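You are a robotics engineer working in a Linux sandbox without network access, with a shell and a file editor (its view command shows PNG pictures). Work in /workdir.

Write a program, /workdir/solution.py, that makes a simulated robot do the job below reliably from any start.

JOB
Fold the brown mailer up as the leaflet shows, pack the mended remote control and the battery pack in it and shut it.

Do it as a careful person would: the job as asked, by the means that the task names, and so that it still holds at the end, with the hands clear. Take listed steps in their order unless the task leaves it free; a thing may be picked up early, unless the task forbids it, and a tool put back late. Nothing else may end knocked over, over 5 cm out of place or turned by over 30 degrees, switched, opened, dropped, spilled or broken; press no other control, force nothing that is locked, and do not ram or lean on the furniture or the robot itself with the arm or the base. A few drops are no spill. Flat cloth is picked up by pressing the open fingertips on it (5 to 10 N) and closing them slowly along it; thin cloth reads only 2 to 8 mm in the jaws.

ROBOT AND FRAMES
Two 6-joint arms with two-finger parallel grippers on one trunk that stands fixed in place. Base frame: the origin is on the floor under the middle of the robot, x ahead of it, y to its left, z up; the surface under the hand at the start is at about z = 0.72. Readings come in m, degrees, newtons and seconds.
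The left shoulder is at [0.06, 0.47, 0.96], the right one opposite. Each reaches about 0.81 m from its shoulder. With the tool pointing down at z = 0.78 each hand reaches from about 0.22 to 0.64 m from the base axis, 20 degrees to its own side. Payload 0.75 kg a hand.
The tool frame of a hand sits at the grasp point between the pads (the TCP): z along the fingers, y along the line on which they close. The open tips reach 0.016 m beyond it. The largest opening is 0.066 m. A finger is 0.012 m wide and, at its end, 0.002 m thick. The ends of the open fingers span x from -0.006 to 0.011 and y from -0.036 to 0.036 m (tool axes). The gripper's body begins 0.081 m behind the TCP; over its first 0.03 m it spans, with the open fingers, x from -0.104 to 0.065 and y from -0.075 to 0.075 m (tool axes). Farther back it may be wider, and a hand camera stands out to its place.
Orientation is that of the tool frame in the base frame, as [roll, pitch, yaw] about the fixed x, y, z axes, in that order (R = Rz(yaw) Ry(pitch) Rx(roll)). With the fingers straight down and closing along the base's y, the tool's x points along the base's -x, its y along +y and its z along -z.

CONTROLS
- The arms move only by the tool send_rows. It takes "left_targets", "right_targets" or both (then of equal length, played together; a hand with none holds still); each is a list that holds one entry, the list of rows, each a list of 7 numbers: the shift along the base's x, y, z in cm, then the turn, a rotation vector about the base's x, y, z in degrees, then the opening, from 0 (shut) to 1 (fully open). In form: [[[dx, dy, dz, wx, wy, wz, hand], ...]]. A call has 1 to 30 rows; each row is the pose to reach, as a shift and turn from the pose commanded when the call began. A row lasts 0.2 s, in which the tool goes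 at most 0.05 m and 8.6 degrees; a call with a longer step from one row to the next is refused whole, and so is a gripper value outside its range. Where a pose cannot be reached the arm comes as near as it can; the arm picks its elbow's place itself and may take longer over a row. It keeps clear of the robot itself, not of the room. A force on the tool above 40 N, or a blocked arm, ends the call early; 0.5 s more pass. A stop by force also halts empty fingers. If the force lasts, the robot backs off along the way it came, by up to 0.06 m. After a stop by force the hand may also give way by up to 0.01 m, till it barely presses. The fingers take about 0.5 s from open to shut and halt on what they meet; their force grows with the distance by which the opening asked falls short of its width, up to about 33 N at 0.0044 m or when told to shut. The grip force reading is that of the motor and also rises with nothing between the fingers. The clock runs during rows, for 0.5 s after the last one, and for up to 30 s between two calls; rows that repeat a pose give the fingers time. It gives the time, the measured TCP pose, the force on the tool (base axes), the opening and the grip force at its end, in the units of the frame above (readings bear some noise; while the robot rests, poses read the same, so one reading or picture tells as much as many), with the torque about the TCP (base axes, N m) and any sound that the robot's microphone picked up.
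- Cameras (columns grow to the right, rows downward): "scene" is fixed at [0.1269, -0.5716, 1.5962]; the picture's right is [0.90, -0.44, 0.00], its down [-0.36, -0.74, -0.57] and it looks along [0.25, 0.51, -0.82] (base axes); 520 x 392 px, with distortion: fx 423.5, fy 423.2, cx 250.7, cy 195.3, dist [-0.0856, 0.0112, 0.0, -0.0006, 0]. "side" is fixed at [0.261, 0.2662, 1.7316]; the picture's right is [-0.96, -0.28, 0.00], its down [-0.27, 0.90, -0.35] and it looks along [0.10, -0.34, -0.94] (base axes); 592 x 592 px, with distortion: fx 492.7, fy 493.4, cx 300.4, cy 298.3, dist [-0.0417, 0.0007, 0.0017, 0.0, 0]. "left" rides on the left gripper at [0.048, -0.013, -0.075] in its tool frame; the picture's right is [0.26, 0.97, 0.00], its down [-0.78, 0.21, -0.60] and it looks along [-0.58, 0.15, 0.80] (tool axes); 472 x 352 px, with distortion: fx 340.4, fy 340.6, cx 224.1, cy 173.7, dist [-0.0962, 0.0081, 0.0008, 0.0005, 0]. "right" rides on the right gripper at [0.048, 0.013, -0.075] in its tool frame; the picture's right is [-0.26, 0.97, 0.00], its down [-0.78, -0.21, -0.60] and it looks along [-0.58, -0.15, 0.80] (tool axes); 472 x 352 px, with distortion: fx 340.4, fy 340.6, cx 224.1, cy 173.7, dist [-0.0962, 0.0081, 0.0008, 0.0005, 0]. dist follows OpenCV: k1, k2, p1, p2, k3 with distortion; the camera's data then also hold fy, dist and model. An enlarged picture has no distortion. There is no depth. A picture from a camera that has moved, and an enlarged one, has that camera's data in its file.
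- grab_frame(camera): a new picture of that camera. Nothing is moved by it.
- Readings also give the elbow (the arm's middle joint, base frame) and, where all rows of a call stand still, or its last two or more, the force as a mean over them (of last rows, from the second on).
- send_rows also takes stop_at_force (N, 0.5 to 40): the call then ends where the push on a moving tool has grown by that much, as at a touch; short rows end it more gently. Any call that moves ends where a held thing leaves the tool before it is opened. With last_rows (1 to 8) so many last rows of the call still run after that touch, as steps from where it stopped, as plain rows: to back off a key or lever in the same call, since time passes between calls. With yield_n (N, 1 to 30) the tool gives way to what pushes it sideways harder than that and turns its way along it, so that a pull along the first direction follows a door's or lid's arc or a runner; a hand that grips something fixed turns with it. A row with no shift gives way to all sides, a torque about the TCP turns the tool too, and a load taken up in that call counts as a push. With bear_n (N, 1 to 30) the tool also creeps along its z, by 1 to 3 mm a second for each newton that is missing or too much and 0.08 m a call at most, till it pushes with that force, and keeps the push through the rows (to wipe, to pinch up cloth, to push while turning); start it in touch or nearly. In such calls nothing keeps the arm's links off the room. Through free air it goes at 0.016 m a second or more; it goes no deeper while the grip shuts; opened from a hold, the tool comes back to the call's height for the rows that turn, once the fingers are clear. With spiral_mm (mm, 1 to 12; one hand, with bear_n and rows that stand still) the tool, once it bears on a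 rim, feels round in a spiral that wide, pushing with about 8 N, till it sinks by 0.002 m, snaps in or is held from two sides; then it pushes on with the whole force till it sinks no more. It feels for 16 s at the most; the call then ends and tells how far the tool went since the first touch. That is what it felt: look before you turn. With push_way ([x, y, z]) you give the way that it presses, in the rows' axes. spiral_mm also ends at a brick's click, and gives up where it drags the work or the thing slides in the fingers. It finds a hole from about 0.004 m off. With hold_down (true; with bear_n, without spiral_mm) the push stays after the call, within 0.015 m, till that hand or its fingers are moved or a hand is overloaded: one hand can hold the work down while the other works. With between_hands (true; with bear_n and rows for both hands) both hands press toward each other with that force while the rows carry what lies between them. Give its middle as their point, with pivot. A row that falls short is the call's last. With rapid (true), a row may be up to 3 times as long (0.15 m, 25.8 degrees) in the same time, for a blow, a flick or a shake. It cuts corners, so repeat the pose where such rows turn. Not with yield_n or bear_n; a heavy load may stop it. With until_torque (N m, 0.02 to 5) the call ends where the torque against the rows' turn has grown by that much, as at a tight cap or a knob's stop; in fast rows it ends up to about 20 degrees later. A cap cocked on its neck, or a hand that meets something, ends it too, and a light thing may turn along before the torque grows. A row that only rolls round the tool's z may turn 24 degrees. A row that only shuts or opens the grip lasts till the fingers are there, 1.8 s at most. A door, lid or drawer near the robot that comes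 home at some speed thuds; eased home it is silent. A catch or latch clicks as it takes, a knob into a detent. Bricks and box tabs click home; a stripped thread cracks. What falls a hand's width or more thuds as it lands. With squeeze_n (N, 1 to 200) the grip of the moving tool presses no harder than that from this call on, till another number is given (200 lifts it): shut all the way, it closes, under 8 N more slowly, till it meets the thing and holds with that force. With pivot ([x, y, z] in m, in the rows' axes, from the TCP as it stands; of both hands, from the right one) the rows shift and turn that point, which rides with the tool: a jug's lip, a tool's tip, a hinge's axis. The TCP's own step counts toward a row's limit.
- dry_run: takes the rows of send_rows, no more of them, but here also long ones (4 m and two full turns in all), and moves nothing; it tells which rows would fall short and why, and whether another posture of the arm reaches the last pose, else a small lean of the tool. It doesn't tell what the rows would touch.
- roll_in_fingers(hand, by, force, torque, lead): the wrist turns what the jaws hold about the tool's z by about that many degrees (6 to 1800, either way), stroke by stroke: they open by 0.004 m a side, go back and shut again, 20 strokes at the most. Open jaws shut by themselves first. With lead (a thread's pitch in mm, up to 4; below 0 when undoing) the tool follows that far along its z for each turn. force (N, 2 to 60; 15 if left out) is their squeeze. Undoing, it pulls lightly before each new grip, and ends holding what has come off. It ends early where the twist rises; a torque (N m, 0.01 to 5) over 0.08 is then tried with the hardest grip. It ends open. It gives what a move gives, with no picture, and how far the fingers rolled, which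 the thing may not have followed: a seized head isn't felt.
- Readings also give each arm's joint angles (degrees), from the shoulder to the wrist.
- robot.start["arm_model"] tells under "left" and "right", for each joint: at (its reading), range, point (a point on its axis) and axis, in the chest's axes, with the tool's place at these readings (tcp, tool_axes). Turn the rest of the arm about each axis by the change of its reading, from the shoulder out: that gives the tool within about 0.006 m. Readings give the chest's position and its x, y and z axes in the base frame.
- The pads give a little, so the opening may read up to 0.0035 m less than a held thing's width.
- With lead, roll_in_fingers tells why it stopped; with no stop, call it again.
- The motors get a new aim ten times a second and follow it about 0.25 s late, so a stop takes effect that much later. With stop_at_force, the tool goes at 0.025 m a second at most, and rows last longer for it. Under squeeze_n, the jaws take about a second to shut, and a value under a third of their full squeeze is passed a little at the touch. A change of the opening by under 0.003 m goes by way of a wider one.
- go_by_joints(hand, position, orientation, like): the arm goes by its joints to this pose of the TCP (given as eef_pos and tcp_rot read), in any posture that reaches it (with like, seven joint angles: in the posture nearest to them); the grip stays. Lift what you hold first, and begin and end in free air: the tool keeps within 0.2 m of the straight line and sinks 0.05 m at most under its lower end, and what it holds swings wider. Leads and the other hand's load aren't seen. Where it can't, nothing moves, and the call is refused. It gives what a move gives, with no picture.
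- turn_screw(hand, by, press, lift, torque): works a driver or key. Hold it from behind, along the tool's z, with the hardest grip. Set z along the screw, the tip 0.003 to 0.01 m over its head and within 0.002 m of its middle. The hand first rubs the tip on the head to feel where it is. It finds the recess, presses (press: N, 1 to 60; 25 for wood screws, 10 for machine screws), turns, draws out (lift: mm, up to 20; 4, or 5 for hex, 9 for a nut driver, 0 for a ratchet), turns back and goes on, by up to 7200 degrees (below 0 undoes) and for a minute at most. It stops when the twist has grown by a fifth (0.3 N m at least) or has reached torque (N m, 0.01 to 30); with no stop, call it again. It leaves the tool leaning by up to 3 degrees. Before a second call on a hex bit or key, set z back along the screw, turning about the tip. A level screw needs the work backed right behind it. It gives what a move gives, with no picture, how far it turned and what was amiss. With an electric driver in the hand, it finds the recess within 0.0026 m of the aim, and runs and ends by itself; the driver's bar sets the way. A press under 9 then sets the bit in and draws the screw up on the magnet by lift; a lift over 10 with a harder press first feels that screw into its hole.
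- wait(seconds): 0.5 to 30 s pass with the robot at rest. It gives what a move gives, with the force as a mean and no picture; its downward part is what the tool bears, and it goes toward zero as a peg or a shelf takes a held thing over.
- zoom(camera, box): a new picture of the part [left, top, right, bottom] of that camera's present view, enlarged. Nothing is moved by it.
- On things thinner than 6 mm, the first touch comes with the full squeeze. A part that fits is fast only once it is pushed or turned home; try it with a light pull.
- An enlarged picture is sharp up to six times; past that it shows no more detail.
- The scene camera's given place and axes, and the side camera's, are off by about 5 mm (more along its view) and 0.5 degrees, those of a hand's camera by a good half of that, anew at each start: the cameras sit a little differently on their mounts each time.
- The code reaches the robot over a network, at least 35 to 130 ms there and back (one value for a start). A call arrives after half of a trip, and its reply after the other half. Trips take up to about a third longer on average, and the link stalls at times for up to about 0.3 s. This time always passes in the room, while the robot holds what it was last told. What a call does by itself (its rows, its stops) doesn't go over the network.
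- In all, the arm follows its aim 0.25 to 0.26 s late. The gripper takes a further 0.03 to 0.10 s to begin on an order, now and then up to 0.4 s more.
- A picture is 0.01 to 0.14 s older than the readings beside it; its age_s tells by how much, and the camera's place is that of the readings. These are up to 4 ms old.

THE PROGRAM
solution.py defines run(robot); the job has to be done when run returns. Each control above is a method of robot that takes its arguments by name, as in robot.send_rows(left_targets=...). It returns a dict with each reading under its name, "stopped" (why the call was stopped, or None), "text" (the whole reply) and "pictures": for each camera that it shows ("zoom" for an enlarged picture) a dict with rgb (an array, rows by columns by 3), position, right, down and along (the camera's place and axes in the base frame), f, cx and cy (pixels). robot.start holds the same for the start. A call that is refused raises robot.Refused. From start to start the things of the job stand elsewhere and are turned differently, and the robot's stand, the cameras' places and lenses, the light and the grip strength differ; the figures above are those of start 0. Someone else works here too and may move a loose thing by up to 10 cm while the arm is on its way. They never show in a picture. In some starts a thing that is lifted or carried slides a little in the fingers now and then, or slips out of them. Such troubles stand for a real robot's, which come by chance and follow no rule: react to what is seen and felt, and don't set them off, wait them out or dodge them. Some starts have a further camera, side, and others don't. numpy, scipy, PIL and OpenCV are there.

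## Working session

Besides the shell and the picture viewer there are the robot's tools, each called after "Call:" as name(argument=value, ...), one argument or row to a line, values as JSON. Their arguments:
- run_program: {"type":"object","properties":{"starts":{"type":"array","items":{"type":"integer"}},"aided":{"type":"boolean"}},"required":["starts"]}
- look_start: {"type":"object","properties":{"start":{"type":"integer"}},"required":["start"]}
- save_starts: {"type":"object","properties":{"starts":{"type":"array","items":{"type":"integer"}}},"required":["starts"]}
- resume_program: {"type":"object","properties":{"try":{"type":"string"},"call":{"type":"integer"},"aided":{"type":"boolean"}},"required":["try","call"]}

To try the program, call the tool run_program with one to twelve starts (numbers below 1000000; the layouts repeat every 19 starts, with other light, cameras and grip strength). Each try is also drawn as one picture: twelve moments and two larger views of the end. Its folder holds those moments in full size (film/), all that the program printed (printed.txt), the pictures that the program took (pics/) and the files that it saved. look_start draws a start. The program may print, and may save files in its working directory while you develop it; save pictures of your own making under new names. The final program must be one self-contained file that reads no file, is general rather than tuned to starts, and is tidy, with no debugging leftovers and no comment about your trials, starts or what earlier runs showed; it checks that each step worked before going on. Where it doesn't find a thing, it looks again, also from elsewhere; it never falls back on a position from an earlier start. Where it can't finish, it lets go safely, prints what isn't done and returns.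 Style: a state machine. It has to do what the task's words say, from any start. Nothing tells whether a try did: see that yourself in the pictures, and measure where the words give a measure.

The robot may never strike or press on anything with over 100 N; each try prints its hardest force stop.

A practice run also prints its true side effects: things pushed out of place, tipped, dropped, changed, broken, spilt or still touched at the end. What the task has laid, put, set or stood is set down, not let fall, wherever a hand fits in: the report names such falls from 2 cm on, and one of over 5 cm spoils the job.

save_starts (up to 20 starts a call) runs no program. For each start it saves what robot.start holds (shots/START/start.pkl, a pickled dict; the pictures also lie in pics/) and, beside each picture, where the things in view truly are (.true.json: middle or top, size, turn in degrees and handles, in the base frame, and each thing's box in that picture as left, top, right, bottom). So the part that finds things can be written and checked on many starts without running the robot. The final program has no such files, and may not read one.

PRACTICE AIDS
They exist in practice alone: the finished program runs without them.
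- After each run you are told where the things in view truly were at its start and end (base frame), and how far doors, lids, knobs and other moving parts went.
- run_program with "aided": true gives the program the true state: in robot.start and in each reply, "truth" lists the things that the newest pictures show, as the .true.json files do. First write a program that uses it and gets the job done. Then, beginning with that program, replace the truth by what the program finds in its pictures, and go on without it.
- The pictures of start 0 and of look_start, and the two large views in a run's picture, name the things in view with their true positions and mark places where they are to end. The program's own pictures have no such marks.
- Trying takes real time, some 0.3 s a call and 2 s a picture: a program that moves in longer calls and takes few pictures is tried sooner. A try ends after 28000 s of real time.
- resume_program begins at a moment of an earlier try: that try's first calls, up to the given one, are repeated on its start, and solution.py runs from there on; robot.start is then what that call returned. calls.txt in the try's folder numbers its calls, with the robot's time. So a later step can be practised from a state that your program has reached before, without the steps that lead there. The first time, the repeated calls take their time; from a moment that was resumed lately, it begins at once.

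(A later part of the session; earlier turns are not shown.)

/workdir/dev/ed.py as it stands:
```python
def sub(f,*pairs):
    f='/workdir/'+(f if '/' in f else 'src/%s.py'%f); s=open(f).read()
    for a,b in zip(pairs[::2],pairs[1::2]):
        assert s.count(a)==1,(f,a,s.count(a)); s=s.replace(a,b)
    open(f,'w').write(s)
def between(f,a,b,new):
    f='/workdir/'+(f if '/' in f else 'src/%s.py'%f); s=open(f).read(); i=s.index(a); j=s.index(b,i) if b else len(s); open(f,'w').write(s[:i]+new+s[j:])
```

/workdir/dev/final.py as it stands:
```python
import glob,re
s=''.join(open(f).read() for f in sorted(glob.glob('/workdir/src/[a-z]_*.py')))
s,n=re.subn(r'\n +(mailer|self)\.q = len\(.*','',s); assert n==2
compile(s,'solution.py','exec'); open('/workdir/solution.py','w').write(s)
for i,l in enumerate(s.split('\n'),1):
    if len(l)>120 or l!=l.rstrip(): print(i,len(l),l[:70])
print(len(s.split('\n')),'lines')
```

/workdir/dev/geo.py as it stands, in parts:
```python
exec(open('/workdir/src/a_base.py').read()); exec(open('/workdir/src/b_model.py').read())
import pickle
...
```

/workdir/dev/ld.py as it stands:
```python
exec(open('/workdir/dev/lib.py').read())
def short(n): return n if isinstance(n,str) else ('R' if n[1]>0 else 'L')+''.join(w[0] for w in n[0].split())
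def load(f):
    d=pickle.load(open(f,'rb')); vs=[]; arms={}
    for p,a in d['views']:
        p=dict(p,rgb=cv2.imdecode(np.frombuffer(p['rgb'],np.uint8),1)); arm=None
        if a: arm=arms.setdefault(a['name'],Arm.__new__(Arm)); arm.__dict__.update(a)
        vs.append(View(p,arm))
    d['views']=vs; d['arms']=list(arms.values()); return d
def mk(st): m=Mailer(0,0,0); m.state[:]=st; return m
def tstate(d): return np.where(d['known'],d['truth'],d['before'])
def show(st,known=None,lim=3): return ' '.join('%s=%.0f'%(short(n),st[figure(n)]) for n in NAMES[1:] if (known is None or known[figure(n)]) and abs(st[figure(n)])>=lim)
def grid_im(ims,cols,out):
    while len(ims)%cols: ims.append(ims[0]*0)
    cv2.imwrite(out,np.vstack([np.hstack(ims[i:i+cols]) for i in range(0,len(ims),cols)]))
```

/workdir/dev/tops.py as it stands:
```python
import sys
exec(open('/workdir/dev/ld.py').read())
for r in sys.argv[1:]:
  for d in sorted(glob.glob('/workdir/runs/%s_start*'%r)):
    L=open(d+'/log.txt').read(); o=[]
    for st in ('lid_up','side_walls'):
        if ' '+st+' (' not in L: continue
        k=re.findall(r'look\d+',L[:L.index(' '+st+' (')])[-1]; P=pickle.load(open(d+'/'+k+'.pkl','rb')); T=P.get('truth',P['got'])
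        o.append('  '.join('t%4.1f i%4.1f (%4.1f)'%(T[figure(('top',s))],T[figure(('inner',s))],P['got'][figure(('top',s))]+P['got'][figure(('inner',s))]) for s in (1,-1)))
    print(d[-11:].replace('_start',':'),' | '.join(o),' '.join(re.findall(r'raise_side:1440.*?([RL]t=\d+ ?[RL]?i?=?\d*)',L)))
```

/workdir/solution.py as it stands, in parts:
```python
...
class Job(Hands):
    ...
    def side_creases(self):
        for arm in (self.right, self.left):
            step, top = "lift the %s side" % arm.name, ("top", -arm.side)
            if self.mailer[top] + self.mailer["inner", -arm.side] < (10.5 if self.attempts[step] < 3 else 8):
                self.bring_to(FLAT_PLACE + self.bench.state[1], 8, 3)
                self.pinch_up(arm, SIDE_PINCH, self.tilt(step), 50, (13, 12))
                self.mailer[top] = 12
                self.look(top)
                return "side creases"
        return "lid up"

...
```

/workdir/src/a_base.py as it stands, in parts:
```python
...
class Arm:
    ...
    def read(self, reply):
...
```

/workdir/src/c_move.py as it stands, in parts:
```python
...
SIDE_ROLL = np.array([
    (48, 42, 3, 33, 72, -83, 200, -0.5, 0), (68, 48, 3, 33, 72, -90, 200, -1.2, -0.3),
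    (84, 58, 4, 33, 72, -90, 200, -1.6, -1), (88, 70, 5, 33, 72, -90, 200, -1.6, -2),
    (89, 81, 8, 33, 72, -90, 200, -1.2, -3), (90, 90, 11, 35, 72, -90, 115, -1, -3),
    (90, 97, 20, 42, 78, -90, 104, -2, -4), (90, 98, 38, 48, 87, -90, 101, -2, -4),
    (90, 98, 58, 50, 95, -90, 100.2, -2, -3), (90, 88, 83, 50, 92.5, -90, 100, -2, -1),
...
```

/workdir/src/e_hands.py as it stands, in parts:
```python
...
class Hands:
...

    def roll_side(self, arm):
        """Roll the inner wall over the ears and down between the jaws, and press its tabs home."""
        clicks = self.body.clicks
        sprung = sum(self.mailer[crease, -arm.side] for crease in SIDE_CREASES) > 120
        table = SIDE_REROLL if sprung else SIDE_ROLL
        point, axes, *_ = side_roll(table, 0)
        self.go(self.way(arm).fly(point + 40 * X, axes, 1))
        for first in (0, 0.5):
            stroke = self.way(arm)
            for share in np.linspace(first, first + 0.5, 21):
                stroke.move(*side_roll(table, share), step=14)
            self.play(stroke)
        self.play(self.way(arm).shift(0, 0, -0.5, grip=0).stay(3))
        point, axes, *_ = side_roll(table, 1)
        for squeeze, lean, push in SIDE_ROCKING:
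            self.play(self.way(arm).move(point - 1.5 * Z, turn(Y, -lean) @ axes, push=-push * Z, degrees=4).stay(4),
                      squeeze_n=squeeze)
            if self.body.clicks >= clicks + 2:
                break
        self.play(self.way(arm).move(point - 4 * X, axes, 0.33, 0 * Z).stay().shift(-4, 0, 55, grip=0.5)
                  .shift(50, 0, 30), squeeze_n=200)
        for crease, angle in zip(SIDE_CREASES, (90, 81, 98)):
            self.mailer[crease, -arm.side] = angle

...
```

Call:
resume_program(
  try="090_start31",
  call=211,
  aided=true,
)

```text
start 31: the program ran to its end; ended at 625 s after 108 calls; force stops 0; side effects: none; picture: runs/093_start31/film.png
truly, at the start (base frame, m): brown mailer middle [0.303, 0.06, 0.721], turned -104.0 degrees; mended remote control middle [0.303, -0.299, 0.728], turned -86.0 degrees; brown mailer inside top [0.307, 0.059, 0.723], turned -104.0 degrees; battery pack middle [0.41, -0.367, 0.728], turned -90.0 degrees; brown mailer right inner wall middle [0.254, -0.13, 0.721], turned to 0.0 degrees (shut 90.0, open 0.0); brown mailer right outer wall middle [0.271, -0.065, 0.721], turned to -0.0 degrees (shut 90.0, open 0.0); brown mailer right wall top middle [0.262, -0.098, 0.721], turned to 0.0 degrees (shut 90.0, open 0.0); brown mailer front wall middle [0.217, 0.082, 0.721], turned to 0.0 degrees (shut 90.0, open 0.0); brown mailer back wall middle [0.39, 0.037, 0.721], turned to -0.0 degrees (shut 90.0, open 0.0); brown mailer right front ear middle [0.187, -0.036, 0.721], turned to -0.0 degrees (shut 90.0, open 0.0); brown mailer right back ear middle [0.358, -0.08, 0.721], turned to 0.0 degrees (shut 90.0, open 0.0); brown mailer right lid wing middle [0.449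, -0.091, 0.721], turned to 0.0 degrees (shut 90.0, open 0.0); brown mailer left outer wall middle [0.335, 0.185, 0.721], turned to -0.0 degrees (shut 90.0, open 0.0); brown mailer lid middle [0.475, 0.015, 0.721], turned to -0.0 degrees (shut 90.0, open 0.0); brown mailer left front ear middle [0.248, 0.199, 0.721], turned to -0.0 degrees (shut 90.0, open 0.0); brown mailer left back ear middle [0.419, 0.155, 0.721], turned to 0.0 degrees (shut 90.0, open 0.0)
truly, at the end (base frame, m): brown mailer middle [0.369, 0.012, 0.721], turned -90.0 degrees; mended remote control middle [0.303, -0.299, 0.728], turned -86.0 degrees; brown mailer inside top [0.373, 0.012, 0.723], turned -90.0 degrees; battery pack middle [0.41, -0.367, 0.728], turned -90.0 degrees; brown mailer left lid wing middle [0.439, 0.122, 0.84], turned to 0.4 degrees (shut 90.0, open 0.0); brown mailer tuck flap middle [0.439, 0.012, 0.923], turned to 0.3 degrees (shut 90.0, open 0.0); brown mailer right lid wing middle [0.439, -0.098, 0.84], turned to -0.9 degrees (shut 90.0, open 0.0); brown mailer right inner wall middle [0.369, -0.097, 0.787], turned to 72.0 degrees (shut 90.0, open 0.0); brown mailer right wall top middle [0.369, -0.124, 0.773], turned to 34.8 degrees (shut 90.0, open 0.0); brown mailer left front ear middle [0.333, 0.108, 0.753], turned to 87.4 degrees (shut 90.0, open 0.0); brown mailer left inner wall middle [0.369, 0.208, 0.727], turned to -0.5 degrees (shut 90.0, open 0.0); brown mailer left back ear middle [0.407, 0.107, 0.755], turned to 89.5 degrees (shut 90.0, open 0.0); brown mailer lid middle [0.439, 0.012, 0.839], turned to 10.5 degrees (shut 90.0, open 0.0); brown mailer left wall top middle [0.369, 0.175, 0.722], turned to 8.0 degrees (shut 90.0, open 0.0); brown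 mailer right front ear middle [0.333, -0.084, 0.753], turned to 86.9 degrees (shut 90.0, open 0.0); brown mailer right outer wall middle [0.369, -0.105, 0.746], turned to 51.7 degrees (shut 90.0, open 0.0)
truly, parts that move: brown mailer right inner wall turns from 90 (shut) to 0 (open) degrees: 0 at the start, 0 to 124.6 on the way, 72 at the end; brown mailer right outer wall turns from 90 (shut) to 0 (open) degrees: -0 at the start, -0 to 90.4 on the way, 51.7 at the end; brown mailer right wall top turns from 90 (shut) to 0 (open) degrees: 0 at the start, 0 to 61.6 on the way, 34.8 at the end; brown mailer front wall turns from 90 (shut) to 0 (open) degrees: 0 at the start, 0 to 89 on the way, 83.7 at the end; brown mailer back wall turns from 90 (shut) to 0 (open) degrees: -0 at the start, -0 to 82.2 on the way, 79.7 at the end; brown mailer right front ear turns from 90 (shut) to 0 (open) degrees: -0 at the start, -0 to 90.2 on the way, 86.9 at the end; brown mailer right back ear turns from 90 (shut) to 0 (open) degrees: 0 at the start, 0 to 92.9 on the way, 88.9 at the end; brown mailer right lid wing turns from 90 (shut) to 0 (open) degrees: 0 at the start, -1.1 to 0 on the way, -0.9 at the end
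```

```bash
cd /workdir && cut -c1-170 runs/093_start31/log.txt | sed 's/box \[[^]]*\]//; s/     roll_side//'
```

```text
-- m1 side_walls (call 211)
     raise_side:1469 r miss [ 1.9 -2.2 -2. ] F [ 2.7 -1.5  3.5] op 0.0  front=89 Ro=81 Rt=30 Ri=77
     raise_side:1471 r miss [ 2.  -1.1 -3. ] F [-2.3  2.4 -1.9] op 0.0  front=89 Ro=41 Rt=15 Ri=44
look01 462s [380.3  11.8 -87.7] front=89 Ro=41 | err [ 1.   2.3 -0.2] Li=4 q0.89 
:1485 r miss [ 0.4  1.4 -0.2] F [ 2.  -1.7  2. ] op 60.9  Rfe=89 Ro=87 Ri=82
:1485 r miss [-3.6  4.2  9. ] F [0.9 0.1 5.2] op 16.9  Rfe=90 Rbe=90 Ro=90 Rt=42 Ri=125
:1486 r miss [-1.4  4.4  8.7] F [1.3 1.3 3.7] op 11.9  Rfe=90 Rbe=90 Ro=90 Rt=50 Ri=124
:1489 r miss [0.1 2.7 3.5] F [-2.8  0.1  7.5] op 9.9  Rfe=90 Ro=90 Rt=56 Ri=122
:1489 r miss [1.1 3.  2.6] F [ 2.7 -0.1 16.1] op 9.1  Rfe=90 Ro=90 Rt=60 Ri=120
:1489 r miss [ 1.1  0.1 -3.9] F [-6.5  5.4  4.5] op 8.9  back=82 Rfe=90 Ro=90 Rt=60 Ri=119
:1489 r miss [ 2.3 -1.7 -4.6] F [ 2.7 -1.6 11.4] op 9.2  back=82 Rfe=90 Ro=90 Rt=61 Ri=119
:1489 r miss [ 2.5 -3.7 -7.3] F [-7.3  4.   2.2] op 8.7  back=82 Rfe=90 Ro=90 Rt=61 Ri=119
:1493 r miss [0.7 2.5 0.7] F [-3.2  3.7 -1.7] op 33.5  Rbe=89 Ro=52 Rt=34 Ri=72
look02 498s [379.1  12.1 -88.3] front=84 Rt=34 Ri=72 | err [-0.  0.  0.] Rt=-21 Ri=23 Lw=-4 Li=4 q0.98 
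:1485 r miss [ 3.   0.1 -0.1] F [ 3.2 -1.9  1.2] op 60.0  front=88 Ro=57 Rt=35 Ri=75
:1485 r miss [-2.9 -2.5  3.5] F [ 3.6 -2.5  1.2] op 64.0  front=88 Ro=74 Rt=34 Ri=72
:1485 r miss [ 1.7 -0.4  2. ] F [ 8.1 -4.5  2.5] op 65.0  front=88 Rfe=90 Ro=90 Rt=34 Ri=72
:1485 r miss [-2.9 -5.6  0.5] F [-1.1  3.4 -1.3] op 29.2  front=89 Rfe=90 Ro=90 Rt=34 Ri=73
:1485 r miss [-2.1 -8.4 -3. ] F [-0.6  1.1  5.4] op 27.7  front=88 Rfe=89 Ro=88 Rt=46
:1485 r miss [ -1.  -13.1  -6. ] F [-0.5 -0.4  5. ] op 25.1  front=88 Rfe=90 Ro=89 Rt=46 Ri=109
   STOP roll_side row 5 (right hand): the held thing left the tool
:1485 r miss [ -3.1 -13.1  -5.3] F [ 0.4 -0.9  4.8] op 20.0  front=88 Rfe=90 Ro=89 Rt=49 Ri=110
   STOP roll_side row 5 (right hand): the held thing left the tool
   STOP roll_side ght hand): the held thing left the tool
:1485 r miss [-2.8 -9.7 -4.6] F [ 3.  -2.3  2.2] op 16.9  front=88 Rfe=90 Ro=90 Rt=47 Ri=120
:1485 r miss [-4.5 -3.1  2. ] F [ 2.8 -1.7  2.1] op 21.4  front=88 Rfe=90 Ro=90 Rt=50 Ri=118
:1485 r miss [-5.5 -3.6  1.1] F [-4.5  3.7 -3.5] op 10.4  front=88 Rfe=90 Ro=90 Rt=56 Ri=122
:1486 r miss [-4.7 -3.6  1.7] F [-3.1  2.9 -2.3] op 8.5  front=88 Rfe=90 Ro=90 Rt=59 Ri=121
:1489 r miss [-4.6 -3.7  2.2] F [-4.9  2.   6.3] op 8.8  front=88 Rfe=90 Ro=90 Rt=60 Ri=119
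:1489 r miss [-4.  -4.2  1.8] F [-0.9  0.9 12.1] op 8.8  front=88 Rfe=90 Ro=90 Rt=61 Ri=119
:1489 r miss [-3.5 -7.3 -1.9] F [-8.5  3.7  3.9] op 8.9  front=88 Rfe=90 Ro=90 Rt=61 Ri=119
:1489 r miss [-2.  -9.1 -2.3] F [ 1.1 -2.  13.7] op 9.3  front=88 Rfe=90 Ro=90 Rt=62 Ri=118
:1489 r miss [ -2.1 -11.   -5.2] F [-8.6  3.   4.8] op 9.4  front=88 Rfe=90 Ro=90 Rt=62 Ri=118
:1493 r miss [ 0.7 -0.1 -0.7] F [-3.7  3.2 -2.1] op 32.8  front=88 Rbe=88 Rt=35 Ri=72
look03 556s [374.5  14.5 -89.4] Rt=35 Ri=72 | err [-0.1 -0.1 -0. ] Rt=20 Ri=-19 Lw=-4 Li=4 q0.98 
:1485 r miss [-1.4 -1.  -2.2] F [ 2.5 -1.7  2.7] op 60.2  front=88 Ro=59 Rt=36 Ri=76
:1485 r miss [-4.7 -3.6  1. ] F [ 3.7 -2.4  0.9] op 64.3  front=88 Ro=75 Rt=35 Ri=72
:1485 r miss [ 1.2 -1.1 -1.6] F [ 9.4 -3.7  3.6] op 65.0  front=88 Rfe=90 Ro=90 Rt=34 Ri=72
   STOP roll_side row 5 (right hand): the held thing left the tool
:1485 r miss [-3.1 -4.7 -1.8] F [-0.2  2.6 -0.9] op 30.3  front=89 Rfe=90 Ro=90 Rt=37 Ri=80
:1485 r miss [-2.1 -8.9 -8.7] F [-0.6  1.2  4.9] op 27.3  front=88 Ro=89 Rt=49 Ri=103
   STOP roll_side row 5 (right hand): the held thing left the tool
:1485 r miss [  0.  -15.  -12.7] F [ 0.4 -0.7  2.7] op 24.0  front=88 Rfe=90 Ro=89 Rt=46 Ri=112
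   STOP roll_side row 5 (right hand): the held thing left the tool
   STOP roll_side ght hand): the held thing left the tool
:1485 r miss [  0.1 -14.7 -12.7] F [ 2.  -2.5  2.3] op 19.7  front=88 Rfe=90 Ro=90 Rt=47 Ri=117
:1485 r miss [-0.8 -9.8 -8.3] F [ 3.7 -1.4  3.8] op 17.0  front=88 Rfe=90 Ro=90 Rt=49 Ri=119
:1485 r miss [-3.  -2.4 -1.1] F [ 3.1 -2.1  1.8] op 21.2  front=89 Rfe=90 Ro=90 Ri=117
:1485 r miss [-3.1 -3.4 -2.2] F [-2.9  2.1  1. ] op 10.7  front=89 Rfe=90 Ro=90 Ri=122
:1486 r miss [-2.3 -3.2 -1.8] F [-1.9  1.9 -0.1] op 8.5  front=89 Rfe=90 Ro=90 Ri=120
:1489 r miss [-2.2 -3.8 -1.6] F [-5.5  2.4  7.2] op 9.2  front=89 Rfe=90 Ro=90 Rt=60 Ri=119
:1489 r miss [-1.7 -3.8 -2.3] F [ 1.9 -0.8 13.1] op 9.2  front=89 Rfe=90 Ro=90 Rt=61 Ri=118
:1489 r miss [-0.5 -8.7 -8.4] F [-4.9  2.6  2.4] op 9.3  front=89 Rfe=90 Ro=90 Rt=61 Ri=119
:1489 r miss [  1.1 -10.6  -8.5] F [ 4.1 -1.1 11.2] op 9.3  front=89 Rfe=90 Ro=90 Rt=61 Ri=118
:1489 r miss [  0.5 -10.5  -8.7] F [-6.4  3.5  5.8] op 8.5  front=89 Rfe=90 Ro=90 Rt=61 Ri=119
:1493 r miss [-2.3 -2.6 -0.7] F [-4.2  2.5 -1.6] op 32.8  front=89 Rt=35 Ri=72
look04 618s [369.4  13.3 -90.2] Ro=52 Rt=35 Ri=72 | err [-0.4 -0.2 -0. ] Rt=20 Ri=-19 Li=4 q0.98 
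Not done: could not lock the right side wall; the steps from 'side walls' on are left.
```

```bash
cd /workdir && python3 - <<'E'
exec(open('/workdir/dev/ed.py').read())
between('c_move',"# The same for a wall that has been","# To work the tabs home",'''# The same for a wall that has been rolled in and has sprung out again: the outer finger sets it upright first.
SIDE_REROLL = np.array([
    (52, 55, 42, 28, 66, -61, 200, 0, 0), (52, 55, 61, 48, 60, -61, 133, 0, -1),
    (70, 55, 46, 47, 60, -61, 116, -3, 0), (90, 55, 30, 43, 62, -63, 101, -3.5, 0),
    (90, 60, 50, 45, 75, -76, 101, -3, -2.5), (90, 72, 64, 48, 85, -85, 100.5, -2, -3.5),
    (90, 86, 70, 50, 94, -90, 100.2, -2, -3), *SIDE_ROLL[9:]])
''')
E
python3 dev/tops.py 092; python3 dev/tops.py 090; python3 dev/tops.py 089;  cat dev/geo.py | sed -n '/def boxpts/,/def polyd/p'
```

```text
092:31 t16.2 i-0.7 (16.2)  t16.9 i-0.7 (17.0) | t16.1 i-0.5 (14.4)  t16.2 i-0.7 (15.7) 
092:35 t13.1 i-1.2 (12.2)  t10.1 i-1.1 (10.9) | t10.2 i-0.6 (10.4)  t10.5 i-0.5 (11.7) 
092:36  
092:38 t15.3 i-1.1 (13.0)  t17.9 i-0.6 (17.9) | t14.9 i-0.5 (13.0)  t16.2 i-0.9 (15.6) 
092:39 t13.8 i-1.0 (12.4)  t14.9 i-1.1 (15.3) | t13.8 i-0.5 (12.4)  t14.8 i-0.5 (15.5) 
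092:40 t15.4 i-0.9 (14.0)  t15.2 i-1.0 (16.0) | t15.3 i-0.6 (11.6)  t15.1 i-0.5 (12.0) 
090:19 t10.5 i-1.2 (10.0)  t14.3 i-1.1 (14.4) | t10.8 i-0.6 ( 9.4)  t14.2 i-0.5 (12.7) 
090:20 t10.7 i-1.1 (11.0)  t 8.0 i-1.1 ( 9.7) | t11.0 i-0.5 (11.0)  t 8.5 i-0.5 (10.7) 
090:21 t12.5 i-0.9 (11.6)  t12.4 i-1.0 (13.6) | t12.6 i-0.5 (10.6)  t12.5 i-0.4 (12.4) 
090:23 t13.4 i-1.1 (10.6)  t 9.9 i-1.0 (12.3) | t13.3 i-0.6 (12.2)  t10.1 i-0.6 (10.5) 
090:30 t11.1 i-1.1 (10.4)  t11.7 i-1.1 (12.8) | t11.3 i-0.6 (10.0)  t11.8 i-0.6 (13.0) 
090:31 t 8.0 i-1.1 ( 8.0)  t 7.4 i-1.2 ( 8.5) | t 8.4 i-0.6 ( 8.6)  t 7.9 i-0.6 ( 9.3) 
090:32 t11.9 i-1.0 (11.6)  t11.5 i-1.1 (12.7) | t12.0 i-0.5 (10.0)  t11.6 i-0.5 ( 9.4) 
090:35 t13.0 i-1.2 (12.1)  t 7.0 i-1.1 ( 8.5) | t13.0 i-0.7 (12.5)  t 7.6 i-0.6 ( 8.5) 
090:41 t15.1 i-0.8 (13.0)  t 9.2 i-1.2 ( 9.5) | t15.0 i-0.5 (11.0)  t 9.6 i-0.5 (10.6) 
090:45 t 9.1 i-1.2 ( 8.0)  t11.9 i-1.1 (13.5) | t 9.5 i-0.6 ( 8.6)  t12.0 i-0.6 (11.7) 
089:24 t14.8 i-1.0 (13.0)  t12.4 i-1.0 (14.7) | t14.7 i-0.5 (12.9)  t12.4 i-0.5 (11.4) Rt=65 Ri=28 Lt=76 Li=15
089:25 t 9.8 i-1.0 ( 9.9)  t14.8 i-0.9 (15.4) | t 8.2 i-0.5 ( 8.7)  t14.4 i-0.6 (11.2) Rt=73 Ri=19 Lt=78 Li=15
089:27 t14.4 i-1.1 (13.7)  t11.4 i-1.2 (12.7) | t13.8 i-0.8 (12.5)  t11.5 i-0.6 (11.5) Rt=74 Ri=17 Lt=77 Li=11
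089:28 t11.6 i-1.1 (10.7)  t12.6 i-1.0 (12.8) | t11.8 i-0.5 ( 9.0)  t 9.6 i-0.5 (10.4) Rt=75 Ri=23 Lt=81 Li=15
089:29 t 8.5 i-1.1 ( 7.9)  t12.7 i-1.0 (14.2) | t 9.0 i-0.5 ( 8.9)  t12.7 i-0.6 (12.9) Rt=79 Ri=15 Lt=81 Li=10
089:33 t 9.8 i-1.1 ( 8.7)  t14.4 i-1.1 (15.0) | t 8.2 i-0.5 ( 8.1)  t14.3 i-0.4 (10.0) Rt=69 Ri=24 Lt=78 Li=10
089:34 t11.9 i-0.9 (11.0)  t14.6 i-0.9 (15.0) | t11.9 i-0.5 (11.3)  t14.4 i-0.4 (10.0) Rt=73 Ri=19 Lt=62
089:37 t15.3 i-1.0 (13.1)  t11.1 i-1.1 (11.6) | t15.0 i-0.5 (13.5)  t11.1 i-0.6 ( 9.5) Rt=64 Ri=29 Lt=77 Li=12
def boxpts(x,y,h,st=9):
    xs,ys,hs=[np.linspace(a,b,max(2,int(abs(b-a)/st)+2)) for a,b in (x,y,h)]
    G=np.stack(np.meshgrid(xs,ys,hs,indexing='ij'),-1); m=np.ones(G.shape[:3],bool); m[1:-1,1:-1,1:-1]=False
    return G[m]
_HP={}
def handpts(w,s=1):
    # tool frame, origin tip midpoint, mm ; returns pts, labels
    k=(round(w),s)
    if k in _HP: return _HP[k]
    P=[];L=[]
    for f in (1,-1):
        for h in [0,3,6,10,14,18,23,28,34,40,46,52,59,66,74,82,90]:
            hw=5+0.354*min(h,66); a=w/2+0.096*min(h,66); b=w/2+2+0.466*min(h,80)
            for x in np.linspace(-hw,hw,int(hw/4)+2):
                for y in (a,b): P.append([x,f*y,-h]); L.append('tip' if h<=10 else 'fing')
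            for y in np.linspace(a,b,int((b-a)/6)+2)[1:-1]:
                for x in (-hw,hw): P.append([x,f*y,-h]); L.append('tip' if h<=10 else 'fing')
    for nm,x,y,h in (('rail',(-27,23),(-72,72),(97,122)),('body',(-32,28),(-32,32),(122,235)),('cam',(25,63),(13*s-20,13*s+20),(88,112)),('d405',(-106,-27),(-23,23),(95,140))):
        B=boxpts(x,y,h); B[:,2]*=-1; P+=B.tolist(); L+=[nm]*len(B)
    _HP[k]=np.array(P),np.array(L); return _HP[k]
def polyd(p,poly):
```

```bash
cd /workdir && python3 - <<'E'
exec(open('/workdir/dev/ed.py').read())
sub('f_job',"""            if self.mailer[top] + self.mailer["inner", -arm.side] < (10.5 if self.attempts[step] < 3 else 8):
""","""            if self.mailer[top] + self.mailer["inner", -arm.side] < np.interp(self.attempts[step], [2, 6], [11.5, 8]):
""")
s=open('/workdir/src/a_base.py').read()
if not s.startswith('"""'):
    open('/workdir/src/a_base.py','w').write('''"""Fold the brown mailer, pack the remote control and the battery pack in it, and shut it.

The order is the leaflet's: front and back walls, ears, side walls with their tabs, wings and tuck flap, lid.
A model of the mailer is fitted to the hand cameras' pictures after each step, and tells whether the step worked.
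Creases spring back, so each is folded far past the angle at which it is to rest.
"""
'''+s)
E
python3 dev/final.py; python3 -m pyflakes solution.py 2>&1 | head; cp -r src old/src_v8
```

```text
1942 lines
python3.13: No module named pyflakes
```

Call:
run_program(
  starts=[55,42,43,44,46,47,48,49,51,52],
)

```text
start 55: the program ran to its end; ended at 569 s after 272 calls; force stops 0; side effects: none; picture: runs/094_start55/film.png
truly, at the start (base frame, m): brown mailer middle [0.27, 0.232, 0.721], turned -26.0 degrees; mended remote control middle [0.447, -0.071, 0.728], turned -64.0 degrees; brown mailer inside top [0.272, 0.235, 0.723], turned -26.0 degrees; battery pack middle [0.544, 0.094, 0.728], turned -33.0 degrees; brown mailer lid middle [0.348, 0.391, 0.721], turned to -0.0 degrees (shut 90.0, open 0.0); brown mailer back wall middle [0.31, 0.312, 0.721], turned to -0.0 degrees (shut 90.0, open 0.0); brown mailer tuck flap middle [0.385, 0.467, 0.721], turned to -0.0 degrees (shut 90.0, open 0.0); brown mailer left lid wing middle [0.25, 0.44, 0.721], turned to 0.0 degrees (shut 90.0, open 0.0); brown mailer right lid wing middle [0.447, 0.344, 0.721], turned to 0.0 degrees (shut 90.0, open 0.0); mailer leaflet middle [0.526, 0.533, 0.853], turned -41.0 degrees; brown mailer left back ear middle [0.2, 0.364, 0.721], turned to 0.0 degrees (shut 90.0, open 0.0); brown mailer right back ear middle [0.418, 0.258, 0.721], turned to 0.0 degrees (shut 90.0, open 0.0); brown mailer right front ear middle [0.34, 0.099, 0.721], turned to -0.0 degrees (shut 90.0, open 0.0); brown mailer left outer wall middle [0.154, 0.288, 0.721], turned to -0.0 degrees (shut 90.0, open 0.0); brown mailer right outer wall middle [0.386, 0.175, 0.721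], turned to -0.0 degrees (shut 90.0, open 0.0); brown mailer front wall middle [0.231, 0.151, 0.721], turned to 0.0 degrees (shut 90.0, open 0.0)
truly, at the end (base frame, m): brown mailer middle [0.384, 0.053, 0.722], turned -88.0 degrees; mended remote control middle [0.588, -0.232, 0.728], turned -36.0 degrees; brown mailer inside top [0.388, 0.054, 0.723], turned -88.0 degrees; battery pack middle [0.537, 0.328, 0.728], turned -74.0 degrees; brown mailer right front ear middle [0.323, -0.069, 0.75], turned to -5.8 degrees (shut 90.0, open 0.0); brown mailer left front ear middle [0.317, 0.173, 0.75], turned to -5.8 degrees (shut 90.0, open 0.0); brown mailer left inner wall middle [0.379, 0.247, 0.734], turned to -0.3 degrees (shut 90.0, open 0.0); brown mailer right inner wall middle [0.39, -0.141, 0.731], turned to -0.7 degrees (shut 90.0, open 0.0); brown mailer left wall top middle [0.38, 0.216, 0.723], turned to 19.5 degrees (shut 90.0, open 0.0); brown mailer left outer wall middle [0.381, 0.182, 0.722], turned to -0.0 degrees (shut 90.0, open 0.0); brown mailer right wall top middle [0.389, -0.109, 0.723], turned to 15.3 degrees (shut 90.0, open 0.0); brown mailer left back ear middle [0.465, 0.177, 0.737], turned to 1.0 degrees (shut 90.0, open 0.0); brown mailer right outer wall middle [0.388, -0.076, 0.722], turned to 0.1 degrees (shut 90.0, open 0.0); brown mailer left lid wing middle [0.541, 0.167, 0.786], turned to -0.9 degrees (shut 90.0, open 0.0); brown mailer front wall middle [0.322, 0.052, 0.752], turned to 84.5 degrees (shut 90.0, open 0.0); brown mailer right back ear middle [0.471, -0.065, 0.737], turned to 0.1 degrees (shut 90.0, open 0.0)
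truly, parts that move: brown mailer lid turns from 90 (shut) to 0 (open) degrees: -0 at the start, -0 to 5.6 on the way, 1.6 at the end; brown mailer back wall turns from 90 (shut) to 0 (open) degrees: -0 at the start, -0 to 35.6 on the way, 31.9 at the end; brown mailer tuck flap turns from 90 (shut) to 0 (open) degrees: -0 at the start, -0 to 1.2 on the way, 1.1 at the end; brown mailer left lid wing turns from 90 (shut) to 0 (open) degrees: 0 at the start, -0.9 to 0.2 on the way, -0.9 at the end; brown mailer right lid wing turns from 90 (shut) to 0 (open) degrees: 0 at the start, -1.5 to 0.1 on the way, -1.3 at the end; brown mailer left back ear turns from 90 (shut) to 0 (open) degrees: 0 at the start, 0 to 2 on the way, 1 at the end; brown mailer right back ear turns from 90 (shut) to 0 (open) degrees: 0 at the start, 0 to 0.2 on the way, 0.1 at the end; brown mailer right front ear turns from 90 (shut) to 0 (open) degrees: -0 at the start, -17.6 to -0 on the way, -5.8 at the end
back wall: the right arm cannot reach there
back wall: the right arm cannot reach there
back wall: the right arm cannot reach there
back wall: the right arm cannot reach there
Not done: could not fold the back wall up; the steps from 'back wall' on are left.

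start 42: the program ran to its end; ended at 1150 s after 516 calls; force stops 0; side effects: none; picture: runs/094_start42/film.png
truly, at the start (base frame, m): brown mailer middle [0.281, 0.007, 0.721], turned -89.0 degrees; mended remote control middle [0.332, -0.328, 0.728], turned -115.0 degrees; brown mailer inside top [0.285, 0.007, 0.723], turned -89.0 degrees; battery pack middle [0.486, -0.394, 0.728], turned -116.0 degrees; brown mailer back wall middle [0.37, 0.008, 0.721], turned to -0.0 degrees (shut 90.0, open 0.0); brown mailer front wall middle [0.192, 0.005, 0.721], turned to 0.0 degrees (shut 90.0, open 0.0); brown mailer right outer wall middle [0.283, -0.122, 0.721], turned to -0.0 degrees (shut 90.0, open 0.0); brown mailer left outer wall middle [0.279, 0.136, 0.721], turned to -0.0 degrees (shut 90.0, open 0.0); brown mailer right back ear middle [0.371, -0.113, 0.721], turned to 0.0 degrees (shut 90.0, open 0.0); brown mailer left back ear middle [0.367, 0.129, 0.721], turned to 0.0 degrees (shut 90.0, open 0.0); brown mailer right front ear middle [0.194, -0.116, 0.721], turned to -0.0 degrees (shut 90.0, open 0.0); brown mailer left front ear middle [0.191, 0.126, 0.721], turned to -0.0 degrees (shut 90.0, open 0.0); brown mailer right wall top middle [0.283, -0.156, 0.721], turned to 0.0 degrees (shut 90.0, open 0.0); brown mailer left wall top middle [0.278, 0.169, 0.721], turned to 0.0 degrees (shut 90.0, open 0.0); brown mailer lid middle [0.458, 0.009, 0.721], turned to -0.0 degrees (shut 90.0, open 0.0); brown mailer right inner wall middle [0.284, -0.19, 0.721], turned to 0.0 degrees (shut 90.0, open 0.0)
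truly, at the end (base frame, m): brown mailer middle [0.365, 0.003, 0.721], turned -91.0 degrees; mended remote control middle [0.346, 0.01, 0.731], turned 179.0 degrees; brown mailer inside top [0.369, 0.003, 0.723], turned -91.0 degrees; battery pack middle [0.397, 0.004, 0.731], turned 87.0 degrees; brown mailer left lid wing middle [0.364, 0.089, 0.796], turned to 92.7 degrees (shut 90.0, open 0.0); brown mailer left wall top middle [0.367, 0.098, 0.783], turned to 82.5 degrees (shut 90.0, open 0.0); brown mailer right lid wing middle [0.36, -0.083, 0.796], turned to 93.2 degrees (shut 90.0, open 0.0); brown mailer right wall top middle [0.363, -0.092, 0.783], turned to 80.8 degrees (shut 90.0, open 0.0); brown mailer tuck flap middle [0.302, 0.004, 0.839], turned to 49.4 degrees (shut 90.0, open 0.0); brown mailer left outer wall middle [0.367, 0.102, 0.752], turned to 89.6 degrees (shut 90.0, open 0.0); brown mailer left front ear middle [0.334, 0.099, 0.751], turned to 89.5 degrees (shut 90.0, open 0.0); brown mailer left inner wall middle [0.367, 0.094, 0.753], turned to 96.8 degrees (shut 90.0, open 0.0); brown mailer right front ear middle [0.331, -0.091, 0.751], turned to 89.5 degrees (shut 90.0, open 0.0); brown mailer left back ear middle [0.399, 0.098, 0.75], turned to 89.5 degrees (shut 90.0, open 0.0); brown mailer lid middle [0.375, 0.003, 0.815], turned to 54.8 degrees (shut 90.0, open 0.0); brown mailer right outer wall middle [0.363, -0.095, 0.752], turned to 89.6 degrees (shut 90.0, open 0.0)
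truly, parts that move: brown mailer back wall turns from 90 (shut) to 0 (open) degrees: -0 at the start, -0.5 to 91.3 on the way, 91.3 at the end; brown mailer front wall turns from 90 (shut) to 0 (open) degrees: 0 at the start, 0 to 145.1 on the way, 89.9 at the end; brown mailer right outer wall turns from 90 (shut) to 0 (open) degrees: -0 at the start, -0.2 to 90.4 on the way, 89.6 at the end; brown mailer left outer wall turns from 90 (shut) to 0 (open) degrees: -0 at the start, -7.8 to 90.4 on the way, 89.6 at the end; brown mailer right back ear turns from 90 (shut) to 0 (open) degrees: 0 at the start, -1.3 to 151.4 on the way, 89.5 at the end; brown mailer left back ear turns from 90 (shut) to 0 (open) degrees: 0 at the start, -6 to 152.2 on the way, 89.5 at the end; brown mailer right front ear turns from 90 (shut) to 0 (open) degrees: -0 at the start, -24.2 to 149.9 on the way, 89.5 at the end; brown mailer left front ear turns from 90 (shut) to 0 (open) degrees: -0 at the start, -24.2 to 147.7 on the way, 89.5 at the end
Not done: could not shut the lid; the steps from 'shut' on are left.

start 43: the program ran to its end; ended at 734 s after 332 calls; force stops 0; side effects: none; picture: runs/094_start43/film.png
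truly, at the start (base frame, m): brown mailer middle [0.292, 0.044, 0.721], turned -89.0 degrees; mended remote control middle [0.331, -0.366, 0.728], turned -85.0 degrees; brown mailer inside top [0.296, 0.044, 0.723], turned -89.0 degrees; battery pack middle [0.475, -0.388, 0.728], turned -97.0 degrees; brown mailer back wall middle [0.382, 0.045, 0.721], turned to -0.0 degrees (shut 90.0, open 0.0); brown mailer right back ear middle [0.382, -0.077, 0.721], turned to 0.0 degrees (shut 90.0, open 0.0); brown mailer right outer wall middle [0.293, -0.085, 0.721], turned to -0.0 degrees (shut 90.0, open 0.0); brown mailer lid middle [0.47, 0.045, 0.721], turned to -0.0 degrees (shut 90.0, open 0.0); brown mailer left back ear middle [0.379, 0.166, 0.721], turned to 0.0 degrees (shut 90.0, open 0.0); brown mailer front wall middle [0.203, 0.043, 0.721], turned to 0.0 degrees (shut 90.0, open 0.0); brown mailer right lid wing middle [0.472, -0.064, 0.721], turned to 0.0 degrees (shut 90.0, open 0.0); brown mailer right wall top middle [0.294, -0.119, 0.721], turned to 0.0 degrees (shut 90.0, open 0.0); brown mailer left outer wall middle [0.291, 0.173, 0.721], turned to -0.0 degrees (shut 90.0, open 0.0); brown mailer right front ear middle [0.205, -0.078, 0.721], turned to -0.0 degrees (shut 90.0, open 0.0); brown mailer left lid wing middle [0.469, 0.155, 0.721], turned to 0.0 degrees (shut 90.0, open 0.0); brown mailer right inner wall middle [0.294, -0.153, 0.721], turned to 0.0 degrees (shut 90.0, open 0.0)
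truly, at the end (base frame, m): brown mailer middle [0.359, -0.001, 0.721], turned -89.0 degrees; mended remote control middle [0.349, -0.005, 0.731], turned 179.0 degrees; brown mailer inside top [0.363, -0.001, 0.723], turned -89.0 degrees; battery pack middle [0.393, -0.002, 0.731], turned 90.0 degrees; brown mailer left wall top middle [0.358, 0.094, 0.783], turned to 81.1 degrees (shut 90.0, open 0.0); brown mailer right wall top middle [0.361, -0.097, 0.783], turned to 79.4 degrees (shut 90.0, open 0.0); brown mailer right front ear middle [0.327, -0.097, 0.752], turned to 89.6 degrees (shut 90.0, open 0.0); brown mailer left outer wall middle [0.358, 0.097, 0.752], turned to 89.6 degrees (shut 90.0, open 0.0); brown mailer left front ear middle [0.324, 0.093, 0.752], turned to 89.5 degrees (shut 90.0, open 0.0); brown mailer left lid wing middle [0.358, 0.085, 0.758], turned to 92.4 degrees (shut 90.0, open 0.0); brown mailer left inner wall middle [0.358, 0.09, 0.754], turned to 98.1 degrees (shut 90.0, open 0.0); brown mailer right outer wall middle [0.361, -0.1, 0.752], turned to 89.6 degrees (shut 90.0, open 0.0); brown mailer right lid wing middle [0.361, -0.088, 0.758], turned to 91.3 degrees (shut 90.0, open 0.0); brown mailer right inner wall middle [0.36, -0.093, 0.754], turned to 99.8 degrees (shut 90.0, open 0.0); brown mailer right back ear middle [0.393, -0.096, 0.75], turned to 89.5 degrees (shut 90.0, open 0.0); brown mailer lid middle [0.36, -0.001, 0.78], turned to 91.1 degrees (shut 90.0, open 0.0)
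truly, parts that move: brown mailer back wall turns from 90 (shut) to 0 (open) degrees: -0 at the start, -0 to 91.3 on the way, 91.2 at the end; brown mailer right back ear turns from 90 (shut) to 0 (open) degrees: 0 at the start, -1.3 to 151.8 on the way, 89.5 at the end; brown mailer right outer wall turns from 90 (shut) to 0 (open) degrees: -0 at the start, -0.3 to 90.4 on the way, 89.6 at the end; brown mailer lid turns from 90 (shut) to 0 (open) degrees: -0 at the start, -0 to 91.1 on the way, 91.1 at the end; brown mailer left back ear turns from 90 (shut) to 0 (open) degrees: 0 at the start, -6.5 to 149.6 on the way, 89.5 at the end; brown mailer front wall turns from 90 (shut) to 0 (open) degrees: 0 at the start, 0 to 142.4 on the way, 87.8 at the end; brown mailer right lid wing turns from 90 (shut) to 0 (open) degrees: 0 at the start, -2.2 to 154.6 on the way, 91.3 at the end; brown mailer right wall top turns from 90 (shut) to 0 (open) degrees: 0 at the start, 0 to 79.8 on the way, 79.4 at the end
The mailer is folded, packed and shut.

start 44: the program ran to its end; ended at 724 s after 329 calls; force stops 0; side effects: none; picture: runs/094_start44/film.png
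truly, at the start (base frame, m): brown mailer middle [0.311, 0.039, 0.721], turned -126.0 degrees; mended remote control middle [0.312, -0.314, 0.728], turned -109.0 degrees; brown mailer inside top [0.314, 0.037, 0.723], turned -126.0 degrees; battery pack middle [0.468, -0.324, 0.728], turned -97.0 degrees; brown mailer left outer wall middle [0.386, 0.144, 0.721], turned to -0.0 degrees (shut 90.0, open 0.0); brown mailer back wall middle [0.384, -0.013, 0.721], turned to -0.0 degrees (shut 90.0, open 0.0); brown mailer left back ear middle [0.453, 0.087, 0.721], turned to 0.0 degrees (shut 90.0, open 0.0); brown mailer front wall middle [0.238, 0.091, 0.721], turned to 0.0 degrees (shut 90.0, open 0.0); brown mailer left wall top middle [0.405, 0.172, 0.721], turned to 0.0 degrees (shut 90.0, open 0.0); brown mailer left front ear middle [0.309, 0.189, 0.721], turned to -0.0 degrees (shut 90.0, open 0.0); brown mailer left inner wall middle [0.425, 0.199, 0.721], turned to 0.0 degrees (shut 90.0, open 0.0); brown mailer lid middle [0.455, -0.064, 0.721], turned to -0.0 degrees (shut 90.0, open 0.0); brown mailer right lid wing middle [0.392, -0.154, 0.721], turned to 0.0 degrees (shut 90.0, open 0.0); brown mailer left lid wing middle [0.519, 0.025, 0.721], turned to 0.0 degrees (shut 90.0, open 0.0); brown mailer right outer wall middle [0.236, -0.066, 0.721], turned to -0.0 degrees (shut 90.0, open 0.0); brown mailer right back ear middle [0.312, -0.11, 0.721], turned to 0.0 degrees (shut 90.0, open 0.0)
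truly, at the end (base frame, m): brown mailer middle [0.374, -0.002, 0.721], turned -88.0 degrees; mended remote control middle [0.356, -0.001, 0.731], turned -180.0 degrees; brown mailer inside top [0.378, -0.001, 0.723], turned -88.0 degrees; battery pack middle [0.405, -0.001, 0.731], turned 92.0 degrees; brown mailer left wall top middle [0.371, 0.094, 0.783], turned to 82.1 degrees (shut 90.0, open 0.0); brown mailer right wall top middle [0.377, -0.097, 0.783], turned to 81.2 degrees (shut 90.0, open 0.0); brown mailer right front ear middle [0.343, -0.098, 0.751], turned to 89.5 degrees (shut 90.0, open 0.0); brown mailer left outer wall middle [0.371, 0.097, 0.752], turned to 89.6 degrees (shut 90.0, open 0.0); brown mailer left front ear middle [0.338, 0.093, 0.751], turned to 89.5 degrees (shut 90.0, open 0.0); brown mailer left lid wing middle [0.372, 0.085, 0.758], turned to 91.9 degrees (shut 90.0, open 0.0); brown mailer left inner wall middle [0.371, 0.09, 0.753], turned to 97.2 degrees (shut 90.0, open 0.0); brown mailer right lid wing middle [0.377, -0.089, 0.758], turned to 89.0 degrees (shut 90.0, open 0.0); brown mailer right outer wall middle [0.377, -0.1, 0.752], turned to 89.6 degrees (shut 90.0, open 0.0); brown mailer right inner wall middle [0.377, -0.093, 0.754], turned to 98.1 degrees (shut 90.0, open 0.0); brown mailer left back ear middle [0.403, 0.094, 0.75], turned to 89.5 degrees (shut 90.0, open 0.0); brown mailer right back ear middle [0.409, -0.096, 0.75], turned to 89.5 degrees (shut 90.0, open 0.0)
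truly, parts that move: brown mailer left outer wall turns from 90 (shut) to 0 (open) degrees: -0 at the start, -0.3 to 90.4 on the way, 89.6 at the end; brown mailer back wall turns from 90 (shut) to 0 (open) degrees: -0 at the start, -0 to 91.3 on the way, 91.3 at the end; brown mailer left back ear turns from 90 (shut) to 0 (open) degrees: 0 at the start, -6.1 to 149.5 on the way, 89.5 at the end; brown mailer front wall turns from 90 (shut) to 0 (open) degrees: 0 at the start, 0 to 144.2 on the way, 88.3 at the end; brown mailer left wall top turns from 90 (shut) to 0 (open) degrees: 0 at the start, 0 to 87.4 on the way, 82.1 at the end; brown mailer left front ear turns from 90 (shut) to 0 (open) degrees: -0 at the start, -21.8 to 150.7 on the way, 89.5 at the end; brown mailer left inner wall turns from 90 (shut) to 0 (open) degrees: 0 at the start, -1 to 111.1 on the way, 97.2 at the end; brown mailer lid turns from 90 (shut) to 0 (open) degrees: -0 at the start, -2.7 to 91.1 on the way, 91.1 at the end
The mailer is folded, packed and shut.

start 46: the program ran to its end; ended at 714 s after 325 calls; force stops 0; side effects: none; picture: runs/094_start46/film.png
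truly, at the start (base frame, m): brown mailer middle [0.284, 0.066, 0.721], turned -104.0 degrees; mended remote control middle [0.264, -0.309, 0.728], turned -106.0 degrees; brown mailer inside top [0.288, 0.065, 0.723], turned -104.0 degrees; battery pack middle [0.446, -0.315, 0.728], turned -75.0 degrees; brown mailer back wall middle [0.371, 0.044, 0.721], turned to -0.0 degrees (shut 90.0, open 0.0); brown mailer lid middle [0.456, 0.022, 0.721], turned to -0.0 degrees (shut 90.0, open 0.0); brown mailer right back ear middle [0.34, -0.073, 0.721], turned to 0.0 degrees (shut 90.0, open 0.0); brown mailer right lid wing middle [0.43, -0.084, 0.721], turned to 0.0 degrees (shut 90.0, open 0.0); brown mailer right outer wall middle [0.252, -0.06, 0.721], turned to -0.0 degrees (shut 90.0, open 0.0); brown mailer right inner wall middle [0.236, -0.125, 0.721], turned to 0.0 degrees (shut 90.0, open 0.0); brown mailer left back ear middle [0.399, 0.161, 0.721], turned to 0.0 degrees (shut 90.0, open 0.0); brown mailer right wall top middle [0.244, -0.092, 0.721], turned to 0.0 degrees (shut 90.0, open 0.0); brown mailer left lid wing middle [0.484, 0.128, 0.721], turned to 0.0 degrees (shut 90.0, open 0.0); brown mailer left outer wall middle [0.315, 0.191, 0.721], turned to -0.0 degrees (shut 90.0, open 0.0); brown mailer front wall middle [0.197, 0.087, 0.721], turned to 0.0 degrees (shut 90.0, open 0.0); brown mailer tuck flap middle [0.538, 0.002, 0.721], turned to -0.0 degrees (shut 90.0, open 0.0)
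truly, at the end (base frame, m): brown mailer middle [0.358, 0.006, 0.721], turned -94.0 degrees; mended remote control middle [0.264, -0.309, 0.728], turned -106.0 degrees; brown mailer inside top [0.362, 0.006, 0.723], turned -94.0 degrees; battery pack middle [0.446, -0.315, 0.728], turned -75.0 degrees; brown mailer left lid wing middle [0.432, 0.111, 0.84], turned to 0.4 degrees (shut 90.0, open 0.0); brown mailer right lid wing middle [0.418, -0.108, 0.84], turned to -0.6 degrees (shut 90.0, open 0.0); brown mailer tuck flap middle [0.422, 0.002, 0.923], turned to 1.1 degrees (shut 90.0, open 0.0); brown mailer right inner wall middle [0.351, -0.102, 0.787], turned to 73.3 degrees (shut 90.0, open 0.0); brown mailer right wall top middle [0.349, -0.13, 0.773], turned to 33.4 degrees (shut 90.0, open 0.0); brown mailer left inner wall middle [0.371, 0.201, 0.732], turned to -0.4 degrees (shut 90.0, open 0.0); brown mailer left front ear middle [0.329, 0.104, 0.753], turned to 89.2 degrees (shut 90.0, open 0.0); brown mailer left back ear middle [0.403, 0.102, 0.754], turned to 82.1 degrees (shut 90.0, open 0.0); brown mailer left wall top middle [0.369, 0.169, 0.723], turned to 16.2 degrees (shut 90.0, open 0.0); brown mailer right front ear middle [0.317, -0.087, 0.753], turned to 89.0 degrees (shut 90.0, open 0.0); brown mailer lid middle [0.425, 0.002, 0.839], turned to 11.0 degrees (shut 90.0, open 0.0); brown mailer right outer wall middle [0.35, -0.111, 0.746], turned to 51.7 degrees (shut 90.0, open 0.0)
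truly, parts that move: brown mailer back wall turns from 90 (shut) to 0 (open) degrees: -0 at the start, -0 to 82.2 on the way, 80.9 at the end; brown mailer lid turns from 90 (shut) to 0 (open) degrees: -0 at the start, -0 to 26 on the way, 11 at the end; brown mailer right back ear turns from 90 (shut) to 0 (open) degrees: 0 at the start, -1.3 to 145.1 on the way, 85.5 at the end; brown mailer right lid wing turns from 90 (shut) to 0 (open) degrees: 0 at the start, -4.7 to 0 on the way, -0.6 at the end; brown mailer right outer wall turns from 90 (shut) to 0 (open) degrees: -0 at the start, -0.3 to 90.5 on the way, 51.7 at the end; brown mailer right inner wall turns from 90 (shut) to 0 (open) degrees: 0 at the start, -0.9 to 122.9 on the way, 73.3 at the end; brown mailer left back ear turns from 90 (shut) to 0 (open) degrees: 0 at the start, -5.6 to 138.5 on the way, 82.1 at the end; brown mailer right wall top turns from 90 (shut) to 0 (open) degrees: 0 at the start, 0 to 62 on the way, 33.4 at the end
Not done: could not lock the right side wall; the steps from 'side walls' on are left.

start 47: the program ran to its end; ended at 768 s after 361 calls; force stops 0; side effects: none; picture: runs/094_start47/film.png
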